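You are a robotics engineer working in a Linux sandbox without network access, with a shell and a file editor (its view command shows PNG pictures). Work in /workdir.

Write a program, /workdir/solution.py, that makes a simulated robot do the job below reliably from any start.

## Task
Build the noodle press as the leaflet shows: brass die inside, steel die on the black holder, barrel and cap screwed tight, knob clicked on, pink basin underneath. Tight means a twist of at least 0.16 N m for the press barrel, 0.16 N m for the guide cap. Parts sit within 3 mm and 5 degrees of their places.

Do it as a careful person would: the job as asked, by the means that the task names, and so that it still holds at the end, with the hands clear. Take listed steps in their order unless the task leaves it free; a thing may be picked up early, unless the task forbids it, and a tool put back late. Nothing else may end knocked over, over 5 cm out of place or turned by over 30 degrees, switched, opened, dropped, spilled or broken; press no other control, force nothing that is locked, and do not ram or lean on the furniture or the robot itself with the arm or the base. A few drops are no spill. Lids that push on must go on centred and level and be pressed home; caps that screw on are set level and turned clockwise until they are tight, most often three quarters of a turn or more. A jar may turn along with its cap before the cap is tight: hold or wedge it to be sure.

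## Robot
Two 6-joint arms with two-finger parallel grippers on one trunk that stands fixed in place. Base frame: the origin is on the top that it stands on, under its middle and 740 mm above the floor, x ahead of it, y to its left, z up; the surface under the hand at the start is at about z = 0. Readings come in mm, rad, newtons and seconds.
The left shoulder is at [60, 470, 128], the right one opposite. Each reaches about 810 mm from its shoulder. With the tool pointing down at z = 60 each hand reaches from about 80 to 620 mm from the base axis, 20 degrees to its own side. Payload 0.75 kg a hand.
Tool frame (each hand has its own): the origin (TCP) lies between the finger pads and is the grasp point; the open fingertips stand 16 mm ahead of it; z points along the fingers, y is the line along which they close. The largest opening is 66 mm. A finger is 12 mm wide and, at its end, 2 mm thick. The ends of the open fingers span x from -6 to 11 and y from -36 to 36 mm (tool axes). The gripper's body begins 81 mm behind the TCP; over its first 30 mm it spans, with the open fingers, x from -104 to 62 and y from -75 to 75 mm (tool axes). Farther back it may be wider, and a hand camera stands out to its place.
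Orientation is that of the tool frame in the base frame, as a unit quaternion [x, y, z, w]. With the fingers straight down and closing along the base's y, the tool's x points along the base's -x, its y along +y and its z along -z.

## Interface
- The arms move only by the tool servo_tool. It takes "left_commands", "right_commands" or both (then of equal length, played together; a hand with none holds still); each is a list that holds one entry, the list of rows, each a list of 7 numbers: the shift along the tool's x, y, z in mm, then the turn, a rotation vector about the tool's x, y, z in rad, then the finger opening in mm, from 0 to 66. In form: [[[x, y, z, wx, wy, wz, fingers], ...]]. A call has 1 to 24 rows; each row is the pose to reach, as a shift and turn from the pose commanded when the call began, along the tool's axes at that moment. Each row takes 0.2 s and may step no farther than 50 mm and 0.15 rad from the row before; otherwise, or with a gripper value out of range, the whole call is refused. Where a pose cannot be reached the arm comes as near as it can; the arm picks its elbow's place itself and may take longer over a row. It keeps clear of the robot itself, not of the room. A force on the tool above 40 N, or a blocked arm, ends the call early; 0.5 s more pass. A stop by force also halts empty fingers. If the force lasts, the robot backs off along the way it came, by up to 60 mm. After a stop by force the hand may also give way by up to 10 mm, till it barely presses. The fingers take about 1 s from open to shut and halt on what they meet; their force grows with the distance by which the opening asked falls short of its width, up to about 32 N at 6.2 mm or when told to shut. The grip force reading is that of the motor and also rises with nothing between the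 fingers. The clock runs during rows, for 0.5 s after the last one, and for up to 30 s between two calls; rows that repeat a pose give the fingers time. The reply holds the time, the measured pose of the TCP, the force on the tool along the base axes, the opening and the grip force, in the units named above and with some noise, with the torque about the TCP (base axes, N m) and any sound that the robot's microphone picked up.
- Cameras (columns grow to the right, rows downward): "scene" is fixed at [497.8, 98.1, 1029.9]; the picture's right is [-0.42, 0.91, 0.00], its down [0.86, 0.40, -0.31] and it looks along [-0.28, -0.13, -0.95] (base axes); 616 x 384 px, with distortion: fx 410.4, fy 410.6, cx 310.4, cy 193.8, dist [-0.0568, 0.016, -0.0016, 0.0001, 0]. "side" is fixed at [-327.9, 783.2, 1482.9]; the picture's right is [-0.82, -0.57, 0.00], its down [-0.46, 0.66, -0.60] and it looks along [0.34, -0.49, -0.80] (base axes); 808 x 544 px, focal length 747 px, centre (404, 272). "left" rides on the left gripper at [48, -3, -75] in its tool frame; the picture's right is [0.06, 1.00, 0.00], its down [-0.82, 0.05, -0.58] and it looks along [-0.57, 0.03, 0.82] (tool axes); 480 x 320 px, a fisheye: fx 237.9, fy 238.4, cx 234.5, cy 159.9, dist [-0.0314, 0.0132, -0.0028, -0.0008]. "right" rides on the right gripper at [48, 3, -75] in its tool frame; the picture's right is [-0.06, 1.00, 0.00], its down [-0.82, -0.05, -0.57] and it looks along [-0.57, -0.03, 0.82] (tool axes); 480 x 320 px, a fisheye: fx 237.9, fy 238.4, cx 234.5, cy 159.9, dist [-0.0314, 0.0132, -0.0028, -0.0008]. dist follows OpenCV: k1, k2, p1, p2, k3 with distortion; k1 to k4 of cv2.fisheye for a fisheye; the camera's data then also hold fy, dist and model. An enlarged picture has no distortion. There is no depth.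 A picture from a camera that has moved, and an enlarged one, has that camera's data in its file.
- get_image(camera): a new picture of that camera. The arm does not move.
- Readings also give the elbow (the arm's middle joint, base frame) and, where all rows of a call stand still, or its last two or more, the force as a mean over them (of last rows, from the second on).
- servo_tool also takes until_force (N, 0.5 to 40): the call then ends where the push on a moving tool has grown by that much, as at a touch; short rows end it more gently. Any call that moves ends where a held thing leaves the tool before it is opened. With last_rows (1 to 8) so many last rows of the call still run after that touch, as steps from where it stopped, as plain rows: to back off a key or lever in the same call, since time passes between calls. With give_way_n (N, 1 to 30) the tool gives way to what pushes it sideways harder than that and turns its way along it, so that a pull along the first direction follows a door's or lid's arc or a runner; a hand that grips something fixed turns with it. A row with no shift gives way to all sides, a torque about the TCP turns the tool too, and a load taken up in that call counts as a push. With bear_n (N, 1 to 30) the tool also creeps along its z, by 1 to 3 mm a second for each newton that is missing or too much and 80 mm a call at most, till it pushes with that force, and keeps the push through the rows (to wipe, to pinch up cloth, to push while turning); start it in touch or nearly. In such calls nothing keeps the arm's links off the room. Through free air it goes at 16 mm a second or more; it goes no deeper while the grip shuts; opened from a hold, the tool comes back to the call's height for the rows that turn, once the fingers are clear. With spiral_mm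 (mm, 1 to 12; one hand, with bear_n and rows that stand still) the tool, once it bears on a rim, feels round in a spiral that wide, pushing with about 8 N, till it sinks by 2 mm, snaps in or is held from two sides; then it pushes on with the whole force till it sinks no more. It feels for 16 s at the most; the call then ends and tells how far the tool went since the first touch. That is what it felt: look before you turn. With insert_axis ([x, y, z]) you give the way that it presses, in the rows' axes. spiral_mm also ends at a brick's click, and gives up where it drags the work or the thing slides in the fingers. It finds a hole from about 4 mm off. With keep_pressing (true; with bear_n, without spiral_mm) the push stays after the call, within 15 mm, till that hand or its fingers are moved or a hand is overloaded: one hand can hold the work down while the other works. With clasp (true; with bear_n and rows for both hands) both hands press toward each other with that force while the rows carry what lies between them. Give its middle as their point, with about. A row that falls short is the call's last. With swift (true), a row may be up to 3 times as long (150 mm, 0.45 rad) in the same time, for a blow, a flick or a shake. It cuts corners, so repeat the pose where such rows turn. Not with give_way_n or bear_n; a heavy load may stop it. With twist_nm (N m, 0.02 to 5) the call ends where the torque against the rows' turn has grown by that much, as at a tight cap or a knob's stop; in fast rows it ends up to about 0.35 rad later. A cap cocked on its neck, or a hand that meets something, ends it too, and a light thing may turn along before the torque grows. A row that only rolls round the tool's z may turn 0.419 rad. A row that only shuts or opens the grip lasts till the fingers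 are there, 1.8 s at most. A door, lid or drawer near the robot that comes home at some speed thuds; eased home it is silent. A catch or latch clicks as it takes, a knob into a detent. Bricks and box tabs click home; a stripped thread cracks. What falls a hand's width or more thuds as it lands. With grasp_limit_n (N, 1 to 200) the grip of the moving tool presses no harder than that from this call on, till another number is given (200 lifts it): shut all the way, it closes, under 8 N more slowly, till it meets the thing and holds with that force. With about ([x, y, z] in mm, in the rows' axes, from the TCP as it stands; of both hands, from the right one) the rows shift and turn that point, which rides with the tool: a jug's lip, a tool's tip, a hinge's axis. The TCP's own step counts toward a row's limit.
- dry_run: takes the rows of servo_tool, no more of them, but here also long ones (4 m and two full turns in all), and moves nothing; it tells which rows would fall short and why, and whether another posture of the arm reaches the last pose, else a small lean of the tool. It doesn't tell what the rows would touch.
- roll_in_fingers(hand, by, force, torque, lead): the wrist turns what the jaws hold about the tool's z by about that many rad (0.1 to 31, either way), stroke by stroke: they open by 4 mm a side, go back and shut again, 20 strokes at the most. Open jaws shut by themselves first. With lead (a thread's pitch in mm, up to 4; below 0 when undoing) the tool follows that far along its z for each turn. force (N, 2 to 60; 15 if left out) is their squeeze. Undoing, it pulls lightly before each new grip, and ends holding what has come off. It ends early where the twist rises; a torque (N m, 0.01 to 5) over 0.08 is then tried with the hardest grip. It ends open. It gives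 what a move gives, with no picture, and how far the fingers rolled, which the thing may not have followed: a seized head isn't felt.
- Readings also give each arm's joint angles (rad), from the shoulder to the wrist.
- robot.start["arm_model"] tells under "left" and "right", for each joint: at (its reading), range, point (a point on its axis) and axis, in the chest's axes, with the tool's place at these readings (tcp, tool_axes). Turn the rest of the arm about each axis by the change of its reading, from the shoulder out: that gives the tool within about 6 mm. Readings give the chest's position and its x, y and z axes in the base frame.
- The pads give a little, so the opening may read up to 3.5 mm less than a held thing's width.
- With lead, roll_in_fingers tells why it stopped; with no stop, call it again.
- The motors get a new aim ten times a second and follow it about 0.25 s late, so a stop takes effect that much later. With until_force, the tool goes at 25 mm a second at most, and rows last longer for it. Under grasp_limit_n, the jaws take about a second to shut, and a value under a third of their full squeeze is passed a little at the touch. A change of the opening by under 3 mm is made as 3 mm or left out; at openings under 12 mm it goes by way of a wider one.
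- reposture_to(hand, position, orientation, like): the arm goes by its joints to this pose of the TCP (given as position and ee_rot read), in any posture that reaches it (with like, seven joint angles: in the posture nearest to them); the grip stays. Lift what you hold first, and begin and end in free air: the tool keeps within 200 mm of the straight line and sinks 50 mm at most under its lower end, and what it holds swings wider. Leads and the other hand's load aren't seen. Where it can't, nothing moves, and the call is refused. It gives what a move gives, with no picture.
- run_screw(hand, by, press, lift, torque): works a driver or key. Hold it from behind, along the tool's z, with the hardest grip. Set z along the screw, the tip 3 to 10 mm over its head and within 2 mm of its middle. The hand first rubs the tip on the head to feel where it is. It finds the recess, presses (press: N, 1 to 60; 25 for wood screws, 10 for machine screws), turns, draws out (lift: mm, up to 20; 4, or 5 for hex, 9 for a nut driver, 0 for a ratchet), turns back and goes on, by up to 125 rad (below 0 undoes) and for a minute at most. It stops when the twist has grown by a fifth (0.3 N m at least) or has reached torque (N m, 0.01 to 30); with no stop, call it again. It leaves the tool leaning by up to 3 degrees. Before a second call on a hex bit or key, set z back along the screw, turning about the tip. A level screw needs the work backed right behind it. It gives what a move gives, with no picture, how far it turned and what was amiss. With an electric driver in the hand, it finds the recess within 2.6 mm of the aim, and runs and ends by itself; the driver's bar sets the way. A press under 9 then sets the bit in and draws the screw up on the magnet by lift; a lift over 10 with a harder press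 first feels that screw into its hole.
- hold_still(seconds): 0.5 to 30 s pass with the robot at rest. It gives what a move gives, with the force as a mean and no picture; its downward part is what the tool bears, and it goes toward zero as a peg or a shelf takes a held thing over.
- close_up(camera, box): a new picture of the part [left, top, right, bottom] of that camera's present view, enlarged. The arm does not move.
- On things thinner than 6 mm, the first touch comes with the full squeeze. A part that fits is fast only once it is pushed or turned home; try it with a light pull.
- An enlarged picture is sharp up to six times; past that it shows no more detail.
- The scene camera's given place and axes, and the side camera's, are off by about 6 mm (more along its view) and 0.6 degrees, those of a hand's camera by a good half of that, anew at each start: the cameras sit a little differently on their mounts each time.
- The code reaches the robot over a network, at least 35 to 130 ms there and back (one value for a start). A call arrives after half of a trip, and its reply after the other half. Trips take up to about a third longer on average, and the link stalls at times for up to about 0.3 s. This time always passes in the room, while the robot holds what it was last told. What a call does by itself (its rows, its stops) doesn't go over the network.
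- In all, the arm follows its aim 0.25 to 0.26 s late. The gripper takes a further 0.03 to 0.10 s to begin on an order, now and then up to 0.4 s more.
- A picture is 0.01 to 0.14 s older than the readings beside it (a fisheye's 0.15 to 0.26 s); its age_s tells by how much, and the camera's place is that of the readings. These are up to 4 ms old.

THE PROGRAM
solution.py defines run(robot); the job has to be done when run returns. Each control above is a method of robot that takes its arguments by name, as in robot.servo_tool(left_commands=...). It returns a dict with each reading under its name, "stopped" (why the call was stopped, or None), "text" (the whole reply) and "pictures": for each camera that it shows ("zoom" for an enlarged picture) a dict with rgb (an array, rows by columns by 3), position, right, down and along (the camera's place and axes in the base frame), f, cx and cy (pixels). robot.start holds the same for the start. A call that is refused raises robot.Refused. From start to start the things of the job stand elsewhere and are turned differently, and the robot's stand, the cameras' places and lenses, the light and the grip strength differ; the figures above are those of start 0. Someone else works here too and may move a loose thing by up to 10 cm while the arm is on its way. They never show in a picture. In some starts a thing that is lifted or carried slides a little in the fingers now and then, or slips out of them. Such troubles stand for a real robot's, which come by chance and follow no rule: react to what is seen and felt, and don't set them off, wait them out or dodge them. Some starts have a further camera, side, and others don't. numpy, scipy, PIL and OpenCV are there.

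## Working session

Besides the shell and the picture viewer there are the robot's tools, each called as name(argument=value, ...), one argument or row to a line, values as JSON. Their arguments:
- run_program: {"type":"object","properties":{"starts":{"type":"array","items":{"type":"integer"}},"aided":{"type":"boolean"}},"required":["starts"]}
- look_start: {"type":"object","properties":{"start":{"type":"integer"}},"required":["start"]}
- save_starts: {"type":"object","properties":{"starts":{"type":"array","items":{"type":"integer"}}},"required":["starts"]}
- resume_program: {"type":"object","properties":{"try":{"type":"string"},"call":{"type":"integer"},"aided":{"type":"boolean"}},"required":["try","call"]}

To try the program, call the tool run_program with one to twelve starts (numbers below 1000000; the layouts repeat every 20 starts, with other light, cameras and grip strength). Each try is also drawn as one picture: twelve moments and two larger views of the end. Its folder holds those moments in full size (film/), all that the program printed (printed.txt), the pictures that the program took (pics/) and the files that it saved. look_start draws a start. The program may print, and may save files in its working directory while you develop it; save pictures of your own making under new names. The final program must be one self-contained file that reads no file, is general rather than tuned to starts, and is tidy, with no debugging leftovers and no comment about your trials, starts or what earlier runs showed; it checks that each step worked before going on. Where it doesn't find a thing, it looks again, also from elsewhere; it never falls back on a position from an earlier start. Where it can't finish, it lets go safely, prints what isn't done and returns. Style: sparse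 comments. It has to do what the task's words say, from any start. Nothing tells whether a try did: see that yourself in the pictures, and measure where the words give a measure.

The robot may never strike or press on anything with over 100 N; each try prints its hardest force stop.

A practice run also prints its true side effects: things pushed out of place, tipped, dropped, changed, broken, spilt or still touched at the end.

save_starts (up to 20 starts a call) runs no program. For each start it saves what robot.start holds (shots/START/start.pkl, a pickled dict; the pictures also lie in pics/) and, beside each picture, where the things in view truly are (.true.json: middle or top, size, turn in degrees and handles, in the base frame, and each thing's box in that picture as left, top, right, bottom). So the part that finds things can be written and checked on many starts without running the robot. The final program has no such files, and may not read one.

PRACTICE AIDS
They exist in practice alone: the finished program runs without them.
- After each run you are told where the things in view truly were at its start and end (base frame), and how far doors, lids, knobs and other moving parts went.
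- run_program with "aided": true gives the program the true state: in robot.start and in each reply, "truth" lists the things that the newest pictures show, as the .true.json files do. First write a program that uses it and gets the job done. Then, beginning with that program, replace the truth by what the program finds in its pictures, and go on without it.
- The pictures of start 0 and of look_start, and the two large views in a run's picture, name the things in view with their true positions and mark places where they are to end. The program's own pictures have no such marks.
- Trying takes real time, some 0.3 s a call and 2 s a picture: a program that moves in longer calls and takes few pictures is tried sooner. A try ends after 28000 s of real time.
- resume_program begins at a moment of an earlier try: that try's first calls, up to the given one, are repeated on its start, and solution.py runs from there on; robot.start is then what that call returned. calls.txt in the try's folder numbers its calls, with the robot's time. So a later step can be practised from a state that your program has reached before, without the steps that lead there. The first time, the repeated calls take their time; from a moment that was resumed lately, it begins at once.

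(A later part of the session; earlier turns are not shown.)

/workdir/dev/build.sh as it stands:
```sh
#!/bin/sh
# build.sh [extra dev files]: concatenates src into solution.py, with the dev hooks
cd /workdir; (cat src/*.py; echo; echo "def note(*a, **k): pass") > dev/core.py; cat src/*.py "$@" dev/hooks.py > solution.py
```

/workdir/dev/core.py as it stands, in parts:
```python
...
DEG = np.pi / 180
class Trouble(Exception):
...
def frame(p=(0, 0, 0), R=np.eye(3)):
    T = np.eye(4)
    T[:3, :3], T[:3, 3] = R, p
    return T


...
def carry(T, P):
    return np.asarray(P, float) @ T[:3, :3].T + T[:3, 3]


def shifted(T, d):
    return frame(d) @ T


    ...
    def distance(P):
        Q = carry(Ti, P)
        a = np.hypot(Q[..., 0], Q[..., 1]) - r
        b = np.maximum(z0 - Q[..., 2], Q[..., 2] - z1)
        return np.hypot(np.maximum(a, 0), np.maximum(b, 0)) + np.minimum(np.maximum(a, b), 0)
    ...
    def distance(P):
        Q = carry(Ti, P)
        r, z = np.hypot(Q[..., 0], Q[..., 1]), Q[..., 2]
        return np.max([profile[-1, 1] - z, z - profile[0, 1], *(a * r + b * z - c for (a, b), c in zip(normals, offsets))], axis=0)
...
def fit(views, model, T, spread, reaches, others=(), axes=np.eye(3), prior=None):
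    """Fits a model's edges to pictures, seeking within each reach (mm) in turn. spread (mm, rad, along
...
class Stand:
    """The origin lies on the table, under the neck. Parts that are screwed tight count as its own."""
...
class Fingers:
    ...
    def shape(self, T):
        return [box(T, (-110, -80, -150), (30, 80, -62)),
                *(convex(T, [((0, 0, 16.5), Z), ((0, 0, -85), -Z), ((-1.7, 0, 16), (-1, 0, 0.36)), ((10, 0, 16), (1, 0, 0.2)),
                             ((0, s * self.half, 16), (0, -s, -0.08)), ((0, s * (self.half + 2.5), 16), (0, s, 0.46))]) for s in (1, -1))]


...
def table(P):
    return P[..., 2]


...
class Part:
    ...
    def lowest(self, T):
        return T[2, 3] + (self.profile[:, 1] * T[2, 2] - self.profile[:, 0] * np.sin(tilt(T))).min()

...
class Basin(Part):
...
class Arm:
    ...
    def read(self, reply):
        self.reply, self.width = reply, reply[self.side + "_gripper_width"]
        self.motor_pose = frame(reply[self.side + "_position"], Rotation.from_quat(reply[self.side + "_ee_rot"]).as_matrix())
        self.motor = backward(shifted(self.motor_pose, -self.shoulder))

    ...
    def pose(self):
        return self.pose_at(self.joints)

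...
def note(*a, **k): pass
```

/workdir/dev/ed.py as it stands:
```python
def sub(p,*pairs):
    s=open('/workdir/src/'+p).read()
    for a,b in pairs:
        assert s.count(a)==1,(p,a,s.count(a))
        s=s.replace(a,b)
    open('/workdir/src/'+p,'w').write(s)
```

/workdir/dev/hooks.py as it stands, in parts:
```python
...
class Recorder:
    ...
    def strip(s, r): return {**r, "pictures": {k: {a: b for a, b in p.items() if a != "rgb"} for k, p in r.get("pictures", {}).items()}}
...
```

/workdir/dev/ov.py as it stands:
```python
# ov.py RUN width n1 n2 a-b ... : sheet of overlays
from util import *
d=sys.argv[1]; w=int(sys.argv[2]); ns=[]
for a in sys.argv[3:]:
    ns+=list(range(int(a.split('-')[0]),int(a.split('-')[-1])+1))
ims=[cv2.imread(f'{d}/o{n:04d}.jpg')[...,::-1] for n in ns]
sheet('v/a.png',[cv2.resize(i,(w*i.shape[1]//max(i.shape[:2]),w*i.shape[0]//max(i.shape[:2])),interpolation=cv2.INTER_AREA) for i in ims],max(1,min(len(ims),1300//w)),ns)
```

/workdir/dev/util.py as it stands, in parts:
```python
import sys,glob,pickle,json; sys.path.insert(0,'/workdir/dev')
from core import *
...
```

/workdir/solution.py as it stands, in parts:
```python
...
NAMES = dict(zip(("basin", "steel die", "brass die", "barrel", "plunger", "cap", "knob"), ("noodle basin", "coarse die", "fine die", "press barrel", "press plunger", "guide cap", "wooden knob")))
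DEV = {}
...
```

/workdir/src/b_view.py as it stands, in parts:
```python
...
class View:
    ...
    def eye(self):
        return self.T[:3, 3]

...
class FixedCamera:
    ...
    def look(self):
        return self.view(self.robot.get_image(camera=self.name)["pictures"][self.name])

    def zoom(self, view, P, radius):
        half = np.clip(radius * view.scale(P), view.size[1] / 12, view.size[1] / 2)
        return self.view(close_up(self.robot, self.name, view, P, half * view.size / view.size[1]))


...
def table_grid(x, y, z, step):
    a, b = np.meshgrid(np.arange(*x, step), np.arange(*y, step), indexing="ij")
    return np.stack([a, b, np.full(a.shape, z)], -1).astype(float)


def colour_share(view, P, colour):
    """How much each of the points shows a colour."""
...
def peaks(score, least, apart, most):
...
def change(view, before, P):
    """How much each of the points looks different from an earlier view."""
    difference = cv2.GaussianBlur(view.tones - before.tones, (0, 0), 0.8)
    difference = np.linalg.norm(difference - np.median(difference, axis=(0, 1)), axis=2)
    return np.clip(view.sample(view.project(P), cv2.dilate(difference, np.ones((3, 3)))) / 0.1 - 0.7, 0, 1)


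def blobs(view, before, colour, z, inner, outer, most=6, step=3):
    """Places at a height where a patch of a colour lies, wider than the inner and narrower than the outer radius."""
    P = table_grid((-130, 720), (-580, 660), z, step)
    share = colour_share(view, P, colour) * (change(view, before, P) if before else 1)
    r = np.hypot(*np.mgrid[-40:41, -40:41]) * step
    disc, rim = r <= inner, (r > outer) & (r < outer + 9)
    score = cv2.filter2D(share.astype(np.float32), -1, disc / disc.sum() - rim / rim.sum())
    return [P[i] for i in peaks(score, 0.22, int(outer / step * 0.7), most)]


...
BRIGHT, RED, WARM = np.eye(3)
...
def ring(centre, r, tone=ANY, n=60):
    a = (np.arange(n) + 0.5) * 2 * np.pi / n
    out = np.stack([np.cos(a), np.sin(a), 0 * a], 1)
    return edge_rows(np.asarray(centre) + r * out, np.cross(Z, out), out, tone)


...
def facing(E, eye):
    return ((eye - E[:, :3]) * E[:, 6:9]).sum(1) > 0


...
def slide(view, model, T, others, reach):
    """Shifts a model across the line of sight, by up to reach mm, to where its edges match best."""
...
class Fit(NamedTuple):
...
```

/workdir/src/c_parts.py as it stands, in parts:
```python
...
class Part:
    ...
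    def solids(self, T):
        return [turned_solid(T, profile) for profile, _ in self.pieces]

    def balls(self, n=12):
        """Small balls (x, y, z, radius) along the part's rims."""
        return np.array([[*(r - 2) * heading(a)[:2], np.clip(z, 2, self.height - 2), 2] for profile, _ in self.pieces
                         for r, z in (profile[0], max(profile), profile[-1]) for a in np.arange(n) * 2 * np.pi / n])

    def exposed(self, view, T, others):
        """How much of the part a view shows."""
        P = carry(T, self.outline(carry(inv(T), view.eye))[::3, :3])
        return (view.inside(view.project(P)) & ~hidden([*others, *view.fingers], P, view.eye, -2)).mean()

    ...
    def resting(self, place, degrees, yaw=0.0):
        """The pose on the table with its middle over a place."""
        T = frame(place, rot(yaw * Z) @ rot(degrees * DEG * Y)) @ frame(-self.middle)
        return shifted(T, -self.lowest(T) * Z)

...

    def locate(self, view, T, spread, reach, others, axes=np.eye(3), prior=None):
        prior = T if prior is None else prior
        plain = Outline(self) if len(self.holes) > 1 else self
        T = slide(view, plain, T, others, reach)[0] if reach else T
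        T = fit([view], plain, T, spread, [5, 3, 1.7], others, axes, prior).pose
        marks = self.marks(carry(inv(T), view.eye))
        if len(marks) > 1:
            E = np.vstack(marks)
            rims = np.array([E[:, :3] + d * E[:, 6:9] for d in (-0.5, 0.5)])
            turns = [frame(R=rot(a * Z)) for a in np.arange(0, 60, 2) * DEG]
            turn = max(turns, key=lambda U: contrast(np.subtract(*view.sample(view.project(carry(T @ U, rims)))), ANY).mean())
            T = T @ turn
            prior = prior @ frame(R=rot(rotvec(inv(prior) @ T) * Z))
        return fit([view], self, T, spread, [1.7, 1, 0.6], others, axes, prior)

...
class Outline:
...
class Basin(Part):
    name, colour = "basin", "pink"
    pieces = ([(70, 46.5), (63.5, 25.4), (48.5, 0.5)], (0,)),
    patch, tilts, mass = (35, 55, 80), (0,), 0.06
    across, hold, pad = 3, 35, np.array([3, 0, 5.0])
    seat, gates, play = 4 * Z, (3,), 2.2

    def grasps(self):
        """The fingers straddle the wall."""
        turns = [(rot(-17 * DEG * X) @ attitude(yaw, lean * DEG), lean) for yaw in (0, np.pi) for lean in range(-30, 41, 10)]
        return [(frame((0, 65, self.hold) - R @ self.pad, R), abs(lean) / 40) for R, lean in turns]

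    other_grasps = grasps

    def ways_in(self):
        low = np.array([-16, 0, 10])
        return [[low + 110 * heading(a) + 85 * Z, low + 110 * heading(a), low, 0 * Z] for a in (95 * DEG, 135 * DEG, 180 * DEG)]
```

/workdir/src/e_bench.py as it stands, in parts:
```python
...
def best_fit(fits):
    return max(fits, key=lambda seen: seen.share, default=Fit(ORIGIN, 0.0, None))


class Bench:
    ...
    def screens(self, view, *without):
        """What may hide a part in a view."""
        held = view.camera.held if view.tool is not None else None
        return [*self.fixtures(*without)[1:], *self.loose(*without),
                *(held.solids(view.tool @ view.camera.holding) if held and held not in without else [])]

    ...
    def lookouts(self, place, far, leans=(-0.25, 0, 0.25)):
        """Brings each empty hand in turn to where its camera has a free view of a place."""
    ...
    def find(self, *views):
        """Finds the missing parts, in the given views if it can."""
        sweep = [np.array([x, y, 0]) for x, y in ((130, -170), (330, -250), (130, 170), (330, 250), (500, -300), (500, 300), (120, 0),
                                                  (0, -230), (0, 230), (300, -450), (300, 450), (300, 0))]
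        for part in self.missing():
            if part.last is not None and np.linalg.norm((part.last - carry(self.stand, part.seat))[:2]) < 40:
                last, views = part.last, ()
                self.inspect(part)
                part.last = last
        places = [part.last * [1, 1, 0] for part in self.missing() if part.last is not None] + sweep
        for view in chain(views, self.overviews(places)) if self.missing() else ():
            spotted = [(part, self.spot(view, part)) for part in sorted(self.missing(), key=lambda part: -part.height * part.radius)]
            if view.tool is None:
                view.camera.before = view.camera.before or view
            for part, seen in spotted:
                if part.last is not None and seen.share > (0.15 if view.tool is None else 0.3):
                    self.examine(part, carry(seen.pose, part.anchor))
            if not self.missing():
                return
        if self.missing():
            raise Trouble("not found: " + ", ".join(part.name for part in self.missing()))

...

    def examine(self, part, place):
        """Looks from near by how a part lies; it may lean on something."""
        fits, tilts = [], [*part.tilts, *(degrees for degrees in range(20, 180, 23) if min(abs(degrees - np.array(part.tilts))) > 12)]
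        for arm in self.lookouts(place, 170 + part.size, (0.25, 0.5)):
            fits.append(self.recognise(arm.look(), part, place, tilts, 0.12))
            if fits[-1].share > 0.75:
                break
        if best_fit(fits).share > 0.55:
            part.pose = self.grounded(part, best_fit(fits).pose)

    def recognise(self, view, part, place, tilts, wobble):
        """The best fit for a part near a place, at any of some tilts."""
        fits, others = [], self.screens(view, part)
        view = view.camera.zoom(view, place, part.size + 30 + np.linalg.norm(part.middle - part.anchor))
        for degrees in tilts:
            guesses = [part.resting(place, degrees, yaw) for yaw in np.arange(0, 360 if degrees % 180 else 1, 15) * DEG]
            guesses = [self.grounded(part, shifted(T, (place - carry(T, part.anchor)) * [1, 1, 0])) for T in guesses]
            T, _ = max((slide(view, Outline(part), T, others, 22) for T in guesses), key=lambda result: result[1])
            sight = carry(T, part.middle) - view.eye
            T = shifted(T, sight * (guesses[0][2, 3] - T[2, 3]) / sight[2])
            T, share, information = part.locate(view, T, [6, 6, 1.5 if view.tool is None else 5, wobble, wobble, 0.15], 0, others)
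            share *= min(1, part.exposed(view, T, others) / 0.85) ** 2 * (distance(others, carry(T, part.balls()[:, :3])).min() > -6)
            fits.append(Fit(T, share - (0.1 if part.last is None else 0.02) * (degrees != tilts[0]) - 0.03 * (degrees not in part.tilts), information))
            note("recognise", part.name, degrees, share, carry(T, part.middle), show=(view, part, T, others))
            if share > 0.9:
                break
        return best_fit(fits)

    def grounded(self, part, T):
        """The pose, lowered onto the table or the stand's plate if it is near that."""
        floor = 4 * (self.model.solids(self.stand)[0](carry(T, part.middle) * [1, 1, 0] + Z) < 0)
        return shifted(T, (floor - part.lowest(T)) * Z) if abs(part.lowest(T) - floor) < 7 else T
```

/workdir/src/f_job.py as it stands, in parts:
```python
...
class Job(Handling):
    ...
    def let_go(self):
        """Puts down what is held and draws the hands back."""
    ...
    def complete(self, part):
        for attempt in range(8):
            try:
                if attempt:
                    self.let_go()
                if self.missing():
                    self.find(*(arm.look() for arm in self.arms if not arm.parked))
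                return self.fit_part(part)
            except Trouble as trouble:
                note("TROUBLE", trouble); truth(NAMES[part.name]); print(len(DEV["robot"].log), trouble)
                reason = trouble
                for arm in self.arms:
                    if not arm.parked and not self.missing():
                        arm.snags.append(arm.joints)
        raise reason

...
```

```bash
cd /workdir && cat > /tmp/e.py <<'E'
import sys; sys.path.insert(0,'/workdir/dev')
from ed import sub
sub('c_parts.py',('''    seat, gates, play = 4 * Z, (3,), 2.2

''','''    seat, gates, play = 4 * Z, (3,), 2.2

    def marks(self, eye):
        inner = ring(46.5 * Z, 67.7, -BRIGHT, 160)
        return [inner[facing(inner, eye)]] if eye[2] > self.height else []

'''))
sub('b_view.py',('''def blobs(view, before, colour, z, inner, outer, most=6, step=3):
    """Places at a height where a patch of a colour lies, wider than the inner and narrower than the outer radius."""
    P = table_grid((-130, 720), (-580, 660), z, step)
    share = colour_share(view, P, colour) * (change(view, before, P) if before else 1)
''','''def blobs(view, before, colour, z, inner, outer, step=3):
    """Places at a height where a patch of a colour lies, wider than the inner and narrower than the outer
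    radius. With an earlier view, a new patch of another colour counts too: bare steel mirrors the table."""
    P = table_grid((-130, 720), (-570, 600), z, step)
    share = colour_share(view, P, colour)
    if before:
        share = change(view, before, P) * (0.5 + 0.5 * share)
'''),('''    return [P[i] for i in peaks(score, 0.22, int(outer / step * 0.7), most)]''','''    return [P[i] for i in peaks(score, 0.15 if before else 0.22, int(outer / step * 0.7), 14 if before else 6)]'''))
sub('e_bench.py',('''                    self.examine(part, carry(seen.pose, part.anchor))''','''                    self.examine(part, seen.pose)'''),
('''    def examine(self, part, place):
        """Looks from near by how a part lies; it may lean on something."""
        fits, tilts = [], [*part.tilts, *(degrees for degrees in range(20, 180, 23) if min(abs(degrees - np.array(part.tilts))) > 12)]
        for arm in self.lookouts(place, 170 + part.size, (0.25, 0.5)):
            fits.append(self.recognise(arm.look(), part, place, tilts, 0.12))
''','''    def examine(self, part, T):
        """Looks from near by how a part lies; it may lean on something."""
        tilts = [*part.tilts, *(degrees for degrees in range(20, 180, 23) if min(abs(degrees - np.array(part.tilts))) > 12)]
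        fits, place = [], carry(T, part.anchor)
        for arm in self.lookouts(place, 170 + part.size, (0.25, 0.5)):
            fits.append(self.recognise(arm.look(), part, place, tilts, 0.12, T))
'''),
('''    def recognise(self, view, part, place, tilts, wobble):
        """The best fit for a part near a place, at any of some tilts."""
        fits, others = [], self.screens(view, part)
        view = view.camera.zoom(view, place, part.size + 30 + np.linalg.norm(part.middle - part.anchor))
        for degrees in tilts:
            guesses = [part.resting(place, degrees, yaw) for yaw in np.arange(0, 360 if degrees % 180 else 1, 15) * DEG]
            guesses = [self.grounded(part, shifted(T, (place - carry(T, part.anchor)) * [1, 1, 0])) for T in guesses]
            T, _ = max((slide(view, Outline(part), T, others, 22) for T in guesses), key=lambda result: result[1])
            sight = carry(T, part.middle) - view.eye
            T = shifted(T, sight * (guesses[0][2, 3] - T[2, 3]) / sight[2])
            T, share, information = part.locate(view, T, [6, 6, 1.5 if view.tool is None else 5, wobble, wobble, 0.15], 0, others)
            share *= min(1, part.exposed(view, T, others) / 0.85) ** 2 * (distance(others, carry(T, part.balls()[:, :3])).min() > -6)
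            fits.append(Fit(T, share - (0.1 if part.last is None else 0.02) * (degrees != tilts[0]) - 0.03 * (degrees not in part.tilts), information))
            note("recognise", part.name, degrees, share, carry(T, part.middle), show=(view, part, T, others))
            if share > 0.9:
                break
        return best_fit(fits)
''','''    def guesses(self, view, part, place, degrees, others):
        """The likeliest pose at a tilt, and for a lying part the likeliest that points the other way."""
        poses = [part.resting(place, degrees, yaw) for yaw in np.arange(0, 360 if degrees % 180 else 1, 15) * DEG]
        poses = [self.grounded(part, shifted(T, (place - carry(T, part.anchor)) * [1, 1, 0])) for T in poses]
        poses = [T for T, _ in sorted((slide(view, Outline(part), T, others, 22) for T in poses), key=lambda result: -result[1])]
        height = self.grounded(part, part.resting(place, degrees))[2, 3]
        for T in [poses[0], *[T for T in poses if T[:3, 2] @ poses[0][:3, 2] < -0.5][:1]]:
            sight = carry(T, part.middle) - view.eye
            yield shifted(T, sight * (height - T[2, 3]) / sight[2])

    def recognise(self, view, part, place, tilts, wobble, *hints):
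        """The best fit for a part near a place, at any of some tilts or near a hinted pose."""
        fits, others = [], self.screens(view, part)
        view = view.camera.zoom(view, place, part.size + 30 + np.linalg.norm(part.middle - part.anchor))
        hinted = ((tilts[-1], slide(view, Outline(part), T, others, 22)[0]) for T in hints)
        for degrees, T in chain(hinted, ((degrees, T) for degrees in tilts for T in self.guesses(view, part, place, degrees, others))):
            T, share, information = part.locate(view, T, [6, 6, 1.5 if view.tool is None else 5, wobble, wobble, 0.15], 0, others)
            share *= min(1, part.exposed(view, T, others) / 0.85) ** 2 * (distance(others, carry(T, part.balls()[:, :3])).min() > -6)
            fits.append(Fit(T, share - (0.1 if part.last is None else 0.02) * (degrees != tilts[0]) - 0.03 * (degrees not in part.tilts), information))
            note("recognise", part.name, degrees, share, carry(T, part.middle), show=(view, part, T, others))
            if share > 0.9 and not hints:
                break
        return best_fit(fits)
'''))
sub('f_job.py',('''                if attempt:
                    self.let_go()
''','''                if attempt:
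                    self.let_go()
                if attempt > 1 and part.pose is not None and not part.mounted and self.off_press(part):
                    part.last = carry(part.pose, part.middle)
                    self.examine(part, part.pose)
'''))
E
python /tmp/e.py; grep -n "last" src/e_bench.py | head -30
```

```text
45:        unsure = [cylinder(ORIGIN, 2000, 0, 130) if part.last is None else cylinder(frame(part.last * [1, 1, 0]), 170, 0, max(part.height, 60))
189:        part.last = carry(guess, part.middle)
204:            if part.last is not None and np.linalg.norm((part.last - carry(self.stand, part.seat))[:2]) < 40:
205:                last, views = part.last, ()
207:                part.last = last
208:        places = [part.last * [1, 1, 0] for part in self.missing() if part.last is not None] + sweep
214:                if part.last is not None and seen.share > (0.15 if view.tool is None else 0.3):
224:        for place in blobs(view, view.camera.before if part.last is not None else None, part.colour, *part.patch):
227:        if part.last is None and best_fit(fits).share > 0.52:
260:            fits.append(Fit(T, share - (0.1 if part.last is None else 0.02) * (degrees != tilts[0]) - 0.03 * (degrees not in part.tilts), information))
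```

```bash
cd /workdir && cat > /tmp/e.py <<'E'
import sys; sys.path.insert(0,'/workdir/dev')
from ed import sub
sub('f_job.py',('''not part.mounted and self.off_press(part):''','''not part.mounted and part.lowest(part.pose) < 10:'''))
E
python /tmp/e.py; sh dev/build.sh; ls dev/*.py | tr '\n' ' '; head -40 dev/q1.py; ls shots | tr '\n' ' '
```

```text
dev/c1.py dev/calls.py dev/core.py dev/d1.py dev/d2.py dev/d3.py dev/e1.py dev/e2.py dev/e3.py dev/e4.py dev/e5.py dev/e6.py dev/e7.py dev/e8.py dev/ed.py dev/f1.py dev/f2.py dev/g1.py dev/g2.py dev/g3.py dev/g4.py dev/grab.py dev/h1.py dev/h2.py dev/hooks.py dev/inject.py dev/j1.py dev/j2.py dev/j3.py dev/kin.py dev/l1.py dev/l2.py dev/lib0.py dev/m0.py dev/m1.py dev/m2.py dev/m3.py dev/m4.py dev/m5.py dev/mont.py dev/ov.py dev/p1.py dev/p2.py dev/p3.py dev/prof.py dev/q1.py dev/q2.py dev/q3.py dev/q4.py dev/q5.py dev/r1.py dev/r2.py dev/rec.py dev/s1.py dev/slips.py dev/stand.py dev/t1.py dev/t2.py dev/t3.py dev/t4.py dev/tw.py dev/util.py dev/vis0.py dev/x1.py dev/x10.py dev/x2.py dev/x3.py dev/x4.py dev/x5.py dev/x6.py dev/x7.py dev/x9.py from util import *
p=Plunger(); ims=[];lab=[]
for run in ('035_start78','035_start63','035_start61','035_start69','035_start47','035_start52'):
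    F=[(i+1,f) for i,f in enumerate(fits(run)) if f['name']=='plunger' and f['kind']=='measure'][:3]
    for i,f in F:
        v=f['view'](); T=f['pose']; s=unit(carry(T,[0,0,10])-v.eye); row=[]
        for d in (-6,-3,0,3,6,9):
            U=shifted(T,d*s); U=turned(U,swing(U[:3,2],Z),U[:3,3])
            r=fit([v],p,U,[2,2,2,.008,.008,.01],[1.7,1,.6])
            row.append(f"{r.share:.2f}/{r.pose[2,3]:.1f}")
        print(run,i,f"{f['args'][1]:.2f} z={T[2,3]:.1f} tilt={tilt(T)/DEG:.1f} |",*row)
0 1 10 11 12 13 14 15 16 17 18 19 2 3 4 5 6 7 8 9 
```

```bash
cd /workdir && cat > /tmp/a.py <<'E'
import sys; sys.path.insert(0,'/workdir/dev')
from util import *
m=Basin()
for run in sorted(glob.glob('runs/03[78]_*')):
    F=fits(run[5:]); row=[]
    M=[f for f in F if f['name']=='basin' and f['kind']=='recognise'][:1]+[f for f in F if f['name']=='basin' and f['kind']=='measure'][:4]+[f for f in F if f['name']=='basin' and f['kind']=='measure'][-1:]
    for f in M:
        v=f['view'](); old=f['args'][2] if f['kind']=='recognise' else f['args'][1]
        r=m.locate(v,f['pose'],[6,6,1.5,.015,.015,.15] if v.tool is None else [4,4,3,.04,.04,.04],0,())
        row.append(f"{old:.2f}>{r.share:.2f}({np.linalg.norm(carry(r.pose,35*Z)-carry(f['pose'],35*Z)):.1f})")
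    print(run[9:],*row)
E
python /tmp/a.py
```

```text
start47 1.00>0.88(0.3) 0.97>0.81(0.1) 0.91>0.80(0.1) 0.89>0.83(0.1) 0.37>0.44(1.0) 0.87>0.67(0.4)
start50 0.99>0.80(0.2) 0.99>0.82(0.1) 0.89>0.80(0.9) 0.92>0.85(0.2) 0.40>0.49(3.3) 0.87>0.64(0.0)
start52 0.97>0.97(0.3) 0.16>0.12(0.2) 0.91>0.84(0.2) 0.89>0.80(0.4) 0.92>0.80(0.2) 0.90>0.74(0.0)
start54 0.89>0.82(0.5) 0.96>0.77(0.1) 0.96>0.80(0.2) 0.89>0.77(0.1) 0.97>0.85(0.3) 0.84>0.72(1.6)
start57 1.00>0.89(0.1) 0.84>0.67(0.0) 0.87>0.66(0.9) 0.88>0.75(0.3) 0.83>0.71(0.8) 0.92>0.68(0.2)
start78 1.00>0.90(0.1) 0.94>0.76(0.0) 0.93>0.75(0.0) 0.94>0.86(0.0) 0.96>0.87(0.3) 0.90>0.58(0.2)
start100 1.00>0.77(0.1) 1.00>0.85(0.1) 0.90>0.80(0.2) 0.92>0.80(0.0) 0.85>0.77(0.6) 0.94>0.68(0.0)
start101 1.00>0.84(0.0) 0.93>0.67(0.0) 0.88>0.68(0.1) 0.93>0.76(0.3) 0.52>0.53(3.4) 0.93>0.59(0.2)
start102 0.98>0.82(0.1) 0.92>0.87(0.0) 0.87>0.82(0.1) 0.90>0.87(0.2) 0.46>0.47(2.2) 0.98>0.66(0.1)
start103 0.98>0.92(0.5) 1.00>0.99(0.1) 0.91>0.83(0.1) 0.93>0.89(0.1) 0.53>0.82(2.9) 0.85>0.68(0.1)
start104 1.00>0.74(0.2) 1.00>0.95(0.1) 1.00>0.89(0.1) 0.98>0.97(0.1) 0.95>0.91(0.3) 0.90>0.71(0.3)
start105 1.00>0.88(0.3) 0.93>0.74(0.2) 0.99>0.75(3.1) 0.92>0.72(0.1) 0.96>0.77(0.1) 0.95>0.76(0.1)
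start106 1.00>0.85(0.3) 0.92>0.70(0.1) 0.88>0.72(0.0) 0.88>0.77(0.0) 0.87>0.75(0.1) 0.92>0.74(0.1)
start108 0.93>0.76(0.2) 1.00>0.88(0.0) 0.98>0.88(0.1) 0.96>0.93(0.1) 0.96>0.94(0.2) 0.96>0.65(0.0)
start109 0.93>0.88(0.1) 1.00>0.87(0.1) 0.96>0.81(0.1) 0.92>0.82(0.1) 0.89>0.82(0.1) 0.87>0.71(0.1)
start111 0.95>0.78(0.1) 0.94>0.85(0.1) 0.90>0.77(0.2) 0.84>0.86(0.5) 0.53>0.50(4.4) 0.97>0.67(0.0)
start113 0.88>0.67(0.1) 0.97>0.86(0.1) 0.92>0.83(0.2) 0.90>0.79(0.2) 0.50>0.47(1.1) 0.89>0.73(0.1)
start119 0.94>0.69(0.4) 1.00>0.87(0.1) 0.97>0.85(0.2) 0.92>0.92(0.3) 0.86>0.94(2.6) 0.97>0.68(0.0)
```

```bash
cd /workdir && cat > /tmp/e.py <<'E'
import sys; sys.path.insert(0,'/workdir/dev')
from ed import sub
sub('c_parts.py',('''        return [inner[facing(inner, eye)]] if eye[2] > self.height else []

''','''        return [inner[facing(inner, eye)]] if eye[2] > self.height else []

    def locate(self, view, T, spread, reach, others, axes=np.eye(3)):
        """The rim's inner edge is often faint: it only serves to tell the outer one from it."""
        T = super().locate(view, T, spread, reach, others, axes).pose
        return fit([view], Outline(self), T, spread, [0.6], others, axes)

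'''),('''    def locate(self, view, T, spread, reach, others, axes=np.eye(3), prior=None):
        prior = T if prior is None else prior
''','''    def locate(self, view, T, spread, reach, others, axes=np.eye(3)):
        prior = T
'''))
E
python /tmp/e.py; sh dev/build.sh; python /tmp/a.py | cut -c1-110; cat > /tmp/b.py <<'E'
import sys; sys.path.insert(0,'/workdir/dev')
from util import *
models=[Basin()]; out=[]
for run in sorted(glob.glob('runs/03[78]_*')+['runs/040_start120']):
    F=fits(run[5:]); log=open(run+'/log.txt').read()
    st=[l for l in log.split('\n') if ' stand [' in l][0]; stand=frame([float(x) for x in st.split('[')[1].strip(' ]').split()])
    M=[f for f in F if f['name']=='basin' and f['kind']=='measure']
    for a,b in zip(M,M[1:]):
        if a['held']=='basin' and b['held'] is None and b['n']-a['n']<8 and abs(b['pose'][1,3]-stand[1,3])<9:
            v=a['view'](); vb=b['view'](); row=[]
            for m in models:
                o=[*Stand().solids(stand)]
                T=a['pose']; 
                for _ in range(2): s=m.locate(v,T,[3,2,3,0.03,0.08,0.03],4,o,a['tool'][:3,:3]); T=s.pose
                r=m.locate(vb,b['pose'],[4,4,3,.04,.04,.04],8,o)
                row+=[*(carry(s.pose,35*Z)-carry(b['pose'],35*Z))[:2],s.share,r.share]
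            out.append(row)
out=np.array(out); print(out.mean(0)); print(out.std(0), out.min(0))
E
python /tmp/b.py
```

```text
start47 1.00>1.00(0.8) 0.97>0.95(0.1) 0.91>0.91(0.1) 0.89>0.91(0.1) 0.37>0.42(1.2) 0.87>0.62(0.0)
start50 0.99>0.99(0.1) 0.99>0.99(0.0) 0.89>0.91(0.8) 0.92>0.92(0.1) 0.40>0.33(3.6) 0.87>0.64(0.0)
start52 0.97>0.97(0.0) 0.16>0.15(0.3) 0.91>0.92(0.0) 0.89>0.89(0.1) 0.92>0.92(0.0) 0.90>0.70(0.0)
start54 0.89>0.87(0.6) 0.96>0.96(0.0) 0.96>0.96(0.1) 0.89>0.89(0.0) 0.97>0.97(0.1) 0.84>0.63(1.3)
start57 1.00>1.00(0.4) 0.84>0.83(0.0) 0.87>0.81(0.8) 0.88>0.88(0.3) 0.83>0.88(0.8) 0.92>0.77(0.1)
start78 1.00>1.00(0.3) 0.94>0.93(0.0) 0.93>0.92(0.0) 0.94>0.94(0.0) 0.96>0.94(0.3) 0.90>0.74(0.1)
start100 1.00>1.00(0.3) 1.00>0.99(0.0) 0.90>0.90(0.0) 0.92>0.92(0.0) 0.85>0.83(0.4) 0.94>0.80(0.0)
start101 1.00>1.00(0.3) 0.93>0.92(0.0) 0.88>0.89(0.0) 0.93>0.95(0.2) 0.52>0.47(4.2) 0.93>0.73(0.2)
start102 0.98>0.98(0.3) 0.92>0.92(0.0) 0.87>0.88(0.0) 0.90>0.89(0.1) 0.46>0.44(2.2) 0.98>0.83(0.0)
start103 0.98>0.98(0.5) 1.00>1.00(0.1) 0.91>0.91(0.0) 0.93>0.93(0.0) 0.53>0.92(3.0) 0.85>0.63(0.0)
start104 1.00>1.00(0.6) 1.00>1.00(0.0) 1.00>1.00(0.1) 0.98>0.98(0.0) 0.95>0.96(0.2) 0.90>0.64(0.1)
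start105 1.00>1.00(0.2) 0.93>0.93(0.3) 0.99>0.96(3.2) 0.92>0.94(0.1) 0.96>0.98(0.1) 0.95>0.95(0.1)
start106 1.00>1.00(0.2) 0.92>0.92(0.1) 0.88>0.88(0.1) 0.88>0.89(0.0) 0.87>0.87(0.1) 0.92>0.68(0.0)
start108 0.93>0.93(0.1) 1.00>1.00(0.0) 0.98>0.98(0.1) 0.96>0.97(0.0) 0.96>0.96(0.4) 0.96>0.82(0.0)
start109 0.93>0.93(0.0) 1.00>1.00(0.1) 0.96>0.94(0.1) 0.92>0.92(0.0) 0.89>0.90(0.0) 0.87>0.63(0.0)
start111 0.95>0.95(0.4) 0.94>0.95(0.2) 0.90>0.90(0.0) 0.84>0.84(0.2) 0.53>0.55(4.6) 0.97>0.81(0.1)
start113 0.88>0.88(0.3) 0.97>0.97(0.0) 0.92>0.92(0.1) 0.90>0.89(0.1) 0.50>0.33(1.2) 0.89>0.66(0.0)
start119 0.94>0.96(0.9) 1.00>1.00(0.0) 0.97>0.97(0.1) 0.92>0.92(0.2) 0.86>0.96(2.7) 0.97>0.80(0.0)
[-0.31 -0.55  0.87  0.87]
[0.72 0.53 0.06 0.05] [-2.21 -1.41  0.67  0.78]
```

```bash
cd /workdir && cat > dev/final.sh <<'E'
#!/bin/sh
# final.sh: src without the dev lines -> solution.py
cd /workdir; cat src/*.py | grep -v -E '^\s*note\(' > solution.py; python -m pyflakes solution.py 2>/dev/null; python -c "import ast;ast.parse(open('solution.py').read())"; grep -n -E "note\(|truth|DEV|NAMES" solution.py; wc -l solution.py
E
sh dev/final.sh; sh dev/build.sh dev/inject.py dev/x10.py
```

```text
1869 solution.py
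```

run_program(
  starts=[140,142,143,145],
  aided=true,
)

```text
start 140: the program ran to its end; ended at 1173 s after 808 calls; force stops 0; side effects: np barrel on the floor; np plunger was dropped, not set down; np barrel was dropped, not set down; picture: runs/042_start140/film.png
truly, at the start (base frame, mm): noodle basin middle [194.0, 246.0, 24.0], turned -32.0 degrees; fine die middle [108.0, -89.0, 8.0], turned -36.0 degrees; coarse die middle [309.0, -384.0, 8.0], turned 93.0 degrees; press plunger middle [37.0, -164.0, 63.0], turned 88.0 degrees; press barrel middle [363.0, 224.0, 27.0], turned 172.0 degrees; guide cap middle [256.0, -160.0, 11.0], turned 75.0 degrees; wooden knob middle [528.0, -245.0, 18.0], turned 95.0 degrees; leaflet middle [561.0, 34.0, 133.0], turned -95.0 degrees
truly, at the end (base frame, mm): noodle basin middle [314.0, 50.0, 28.0], turned -40.0 degrees; fine die middle [239.0, 297.0, 8.0], turned -110.0 degrees; coarse die middle [352.0, -48.0, 21.0], turned 158.0 degrees; press plunger middle [380.0, -200.0, 13.0], turned 117.0 degrees; press barrel middle [127.0, 618.0, -712.0], turned 155.0 degrees; guide cap middle [342.0, -42.0, 27.0], turned 9.0 degrees; wooden knob middle [216.0, -240.0, 18.0], turned 36.0 degrees
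cap | 167 z93>(-43,-200,11)t0 e5/1 | 194 z177>(20,-106,27)t29 e230/33 217: is not where it shoul e231/33 240: is not where it shoul e229/33 263: is not where it shoul e231/89 287: is not where it shoul e232/33 310: is not where it shoul FAIL
barrel | 328 z164>(-195,554,-712)t93 490:not found: barrel FAIL
brass die | 509 z138>(-134,-67,8)t0 e6/0 | 537 z114>(-95,-51,12)t0 e4/1 OK
plunger | 586 z142>(-192,-292,14)t98 e4/-1 | 653 z212>(58,-264,13)t98 e9/1 704:no way to bring  to it FAIL
knob | 726 z103>(-173,193,18)t0 e2/0 | 754 z100>(-86,155,18)t180 e4/-0 OK
Not done: brass die, barrel, plunger, cap, knob

start 142: the program ran to its end; ended at 2166 s after 1316 calls; force stops 0; side effects: none; picture: runs/042_start142/film.png
truly, at the start (base frame, mm): noodle basin middle [166.0, 277.0, 24.0], turned 54.0 degrees; fine die middle [237.0, -256.0, 8.0], turned -46.0 degrees; coarse die middle [195.0, -329.0, 8.0], turned 96.0 degrees; press plunger middle [395.0, -408.0, 63.0], turned -138.0 degrees; press barrel middle [355.0, 160.0, 27.0], turned -172.0 degrees; guide cap middle [361.0, -208.0, 11.0], turned -104.0 degrees; wooden knob middle [186.0, -160.0, 18.0], turned 131.0 degrees; leaflet middle [531.0, 10.0, 133.0], turned -90.0 degrees
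truly, at the end (base frame, mm): noodle basin middle [267.0, 10.0, 28.0], turned 69.0 degrees; fine die middle [237.0, -256.0, 8.0], turned -46.0 degrees; coarse die middle [195.0, -329.0, 8.0], turned 96.0 degrees; press plunger middle [348.0, -247.0, 25.0], turned -166.0 degrees; press barrel middle [355.0, 160.0, 27.0], turned -172.0 degrees; guide cap middle [361.0, -207.0, 11.0], turned -104.0 degrees; wooden knob middle [186.0, -160.0, 18.0], turned 131.0 degrees
plunger | 127 z204>(80,-333,13)t98 e4/-2 | 199 z180>(77,-257,25)t86 384:not found: plunger FAIL
brass die 389:the plunger is not whe 581:not found: plunger FAIL
knob 766:not found: plunger FAIL
steel die 954:not found: plunger FAIL
barrel 1130:not found: plunger FAIL
cap 1315:not found: plunger FAIL
Not done: steel die, brass die, barrel, plunger, cap, knob

start 143: the program ran to its end; ended at 1032 s after 729 calls; force stops 0; side effects: np barrel was dropped, not set down; np cap was dropped, not set down; np plunger was dropped, not set down; picture: runs/042_start143/film.png
truly, at the start (base frame, mm): noodle basin middle [257.0, 274.0, 24.0], turned -112.0 degrees; fine die middle [447.0, -363.0, 8.0], turned -8.0 degrees; coarse die middle [202.0, -220.0, 8.0], turned 125.0 degrees; press plunger middle [529.0, -301.0, 63.0], turned -102.0 degrees; press barrel middle [532.0, 310.0, 27.0], turned 44.0 degrees; guide cap middle [451.0, -181.0, 11.0], turned -101.0 degrees; wooden knob middle [286.0, -318.0, 18.0], turned -149.0 degrees; leaflet middle [613.0, 20.0, 133.0], turned -89.0 degrees
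truly, at the end (base frame, mm): noodle basin middle [366.0, 11.0, 28.0], turned -127.0 degrees; fine die middle [341.0, -280.0, 8.0], turned -60.0 degrees; coarse die middle [401.0, -97.0, 21.0], turned 140.0 degrees; press plunger middle [497.0, -151.0, 63.0], turned -71.0 degrees; press barrel middle [139.0, 155.0, 43.0], turned -83.0 degrees; guide cap middle [236.0, 255.0, 11.0], turned 139.0 degrees; wooden knob middle [241.0, -242.0, 18.0], turned -90.0 degrees
knob | 160 z142>(-109,-320,18)t180 e3/-0 | 222 z190>(-75,-73,23)t65 e5/-3 OK
plunger | 300 z226>(128,-163,63)t0 426:not found: plunger FAIL
cap | 449 z157>(74,-193,11)t0 e1/1 | 476 z229>(-62,-160,13)t175 e2/1 OK
barrel | 560 z205>(280,409,28)t93 e6/1 | 600 z205>(283,409,80)t93 e3/1 OK
brass die | 653 z129>(69,-323,8)t180 e4/-1 | 700 z101>(-64,-259,8)t0 e4/1 OK
Not done: brass die, barrel, plunger, cap, knob

start 145: the program ran to its end; ended at 1197 s after 800 calls; force stops 0; side effects: np cap on the floor; np cap was dropped, not set down; np plunger was dropped, not set down; picture: runs/042_start145/film.png
truly, at the start (base frame, mm): noodle basin middle [1.0, 266.0, 24.0], turned -147.0 degrees; fine die middle [173.0, -392.0, 8.0], turned -178.0 degrees; coarse die middle [107.0, -188.0, 8.0], turned 178.0 degrees; press plunger middle [350.0, -274.0, 63.0], turned -6.0 degrees; press barrel middle [300.0, 342.0, 27.0], turned 145.0 degrees; guide cap middle [217.0, -282.0, 11.0], turned 105.0 degrees; wooden knob middle [126.0, -314.0, 18.0], turned -72.0 degrees; leaflet middle [479.0, 91.0, 133.0], turned -90.0 degrees
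truly, at the end (base frame, mm): noodle basin middle [217.0, 10.0, 28.0], turned -77.0 degrees; fine die middle [273.0, -62.0, 12.0], turned -92.0 degrees; coarse die middle [251.0, -98.0, 21.0], turned 118.0 degrees; press plunger middle [336.0, -380.0, 63.0], turned 5.0 degrees; press barrel middle [235.0, 282.0, 28.0], turned 87.0 degrees; wooden knob middle [234.0, -319.0, 18.0], turned 149.0 degrees
barrel | 166 z85>(76,331,28)t93 e7/-0 | 191 z114>(4,190,28)t93 e6/1 OK
cap | 270 z230>(142,-150,11)t180 e5/-1 312: is not where it shoul e5/0 | 337 z198>(-1362,1149,-729)t180 433:not found: cap FAIL
plunger | 454 z226>(35,-248,14)t98 e7/-1 | 512 z205>(99,-301,14)t98 e7/-1 OK
knob | 592 z216>(80,-233,19)t62 e6/0 | 624 z121>(51,-150,21)t169 e7/0 OK
brass die | 717 z111>? | 769 z132>(50,-73,12)t0 e7/1 799:no way to bring  to it FAIL
Not done: brass die, barrel, plunger, cap, knob
```

```bash
cd /workdir && awk '$1>=300 && $1<=345' runs/042_start143/log.txt | grep -E "recog|TROUBLE|inspect" | awk '{ if ($2!="recognise" || $5>0.35) print}' | cut -c1-110 | head -30; echo; awk '$1>=199 && $1<=260' runs/042_start142/log.txt | grep -E "recog|TROUBLE|inspect" | awk '{ if ($2!="recognise" || $5>0.35) print}' | cut -c1-110 | head -20; echo;  awk '$1>=194 && $1<=218' runs/042_start140/log.txt | grep -E "recog|TROUBLE|inspect|measure" | awk '{ if ($2!="recognise" || $5>0.4) print}' | cut -c1-110 | head -20
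```

```text
310 recognise plunger 98 0.41 [351.78 148.4   18.35] #321
311 recognise plunger 0 0.37 [328.4  585.67  62.61] #322
311 recognise plunger 98 0.59 [345.2  599.67  14.25] #323
322 recognise plunger 43 0.44 [ 379.06 -124.2    65.1 ] #351
322 recognise plunger 66 0.38 [366.44 -57.22  49.09] #352
322 recognise plunger 135 0.39 [458.43 -31.24  49.82] #356
325 recognise plunger 0 0.86 [ 501.8  -148.71   61.37] #358
329 recognise plunger 98 0.41 [ 465.23 -159.72   15.34] #365
330 recognise plunger 0 0.36 [281.88  34.57  67.88] #367
334 recognise plunger 158 0.50 [ 466.42 -162.8    18.03] #373
334 recognise plunger 66 0.50 [ 465.26 -171.36   43.67] #379
334 recognise plunger 112 0.39 [ 385.45 -153.92   29.66] #382
334 recognise plunger 158 0.44 [ 453.36 -169.99   59.88] #384

211 recognise plunger 98 0.39 [254.44 138.42  18.37] #172
215 recognise plunger 0 0.36 [448.92 585.01  62.33] #182
215 recognise plunger 98 0.49 [499.23 612.63  14.41] #183
217 recognise plunger 98 0.40 [559.17 630.37  14.38] #189
218 recognise plunger 0 0.38 [537.81 585.94  62.51] #191
221 recognise plunger 112 0.36 [413.24 633.59  25.19] #203
221 recognise plunger 135 0.44 [422.18 637.27  46.07] #204
221 recognise plunger 158 0.45 [441.37 622.61  63.94] #205
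228 recognise plunger 112 0.38 [210.5  -85.57  31.6 ] #220
228 recognise plunger 135 0.46 [215.23 -48.11  50.9 ] #222
228 recognise plunger 158 0.38 [202.98 -77.05  68.69] #223
233 recognise plunger 158 0.39 [ 203.71 -107.66   57.41] #224
233 recognise plunger 0 0.40 [203.99 -91.52  65.84] #225
233 recognise plunger 43 0.39 [195.12 -84.74  65.2 ] #229
233 recognise plunger 66 0.47 [239.34 -68.8   49.73] #230
233 recognise plunger 112 0.50 [ 223.56 -188.27   32.58] #232
233 recognise plunger 112 0.39 [211.17 -68.54  31.79] #233
233 recognise plunger 158 0.44 [ 203.96 -107.05   65.3 ] #235
238 recognise plunger 98 0.41 [ 395.5  -347.65   13.53] #238
245 recognise plunger 98 0.44 [377.58 -76.92  17.7 ] #252

206 recognise cap 90 0.64 [261.65 157.38  28.99] #143
206 recognise cap 90 0.50 [260.26 157.39  29.  ] #144
212 recognise cap 43 0.65 [261.25 172.88  28.73] #163
212 recognise cap 66 0.64 [259.49 174.19  31.17] #164
212 recognise cap 135 0.49 [262.59 173.98  29.15] #168
216 measure cap 0.18 [  6.12 -12.69   0.02] [ 0.43 -0.1  -0.19] #170
216 TROUBLE the cap is not where it should be
```

```bash
cd /workdir && python dev/ov.py runs/042_start143 320 323 358 373 379 && cp v/a.png v/a1.png && python dev/ov.py runs/042_start140 320 143 163 170 && cp v/a.png v/a2.png && python - <<'E'
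import cv2,numpy as np
a,b=cv2.imread('/workdir/v/a1.png'),cv2.imread('/workdir/v/a2.png')
w=max(a.shape[1],b.shape[1]); cv2.imwrite('/workdir/v/a.png',np.vstack([cv2.copyMakeBorder(i,0,0,0,w-i.shape[1],0) for i in (a,b)]))
E
awk '$1>=300 && $1<=345' runs/042_start143/log.txt | grep -E "recog" | cut -d' ' -f1 | uniq -c | tr '\n' ' '
```

```text
      3 301       3 302       3 306       3 307       3 308       3 309       3 310       3 311      12 314       3 317       3 318       3 319      12 322       3 325       3 328       3 329       3 330       3 331      12 334       3 337       3 338       3 339       3 343       3 344       3 345 
```

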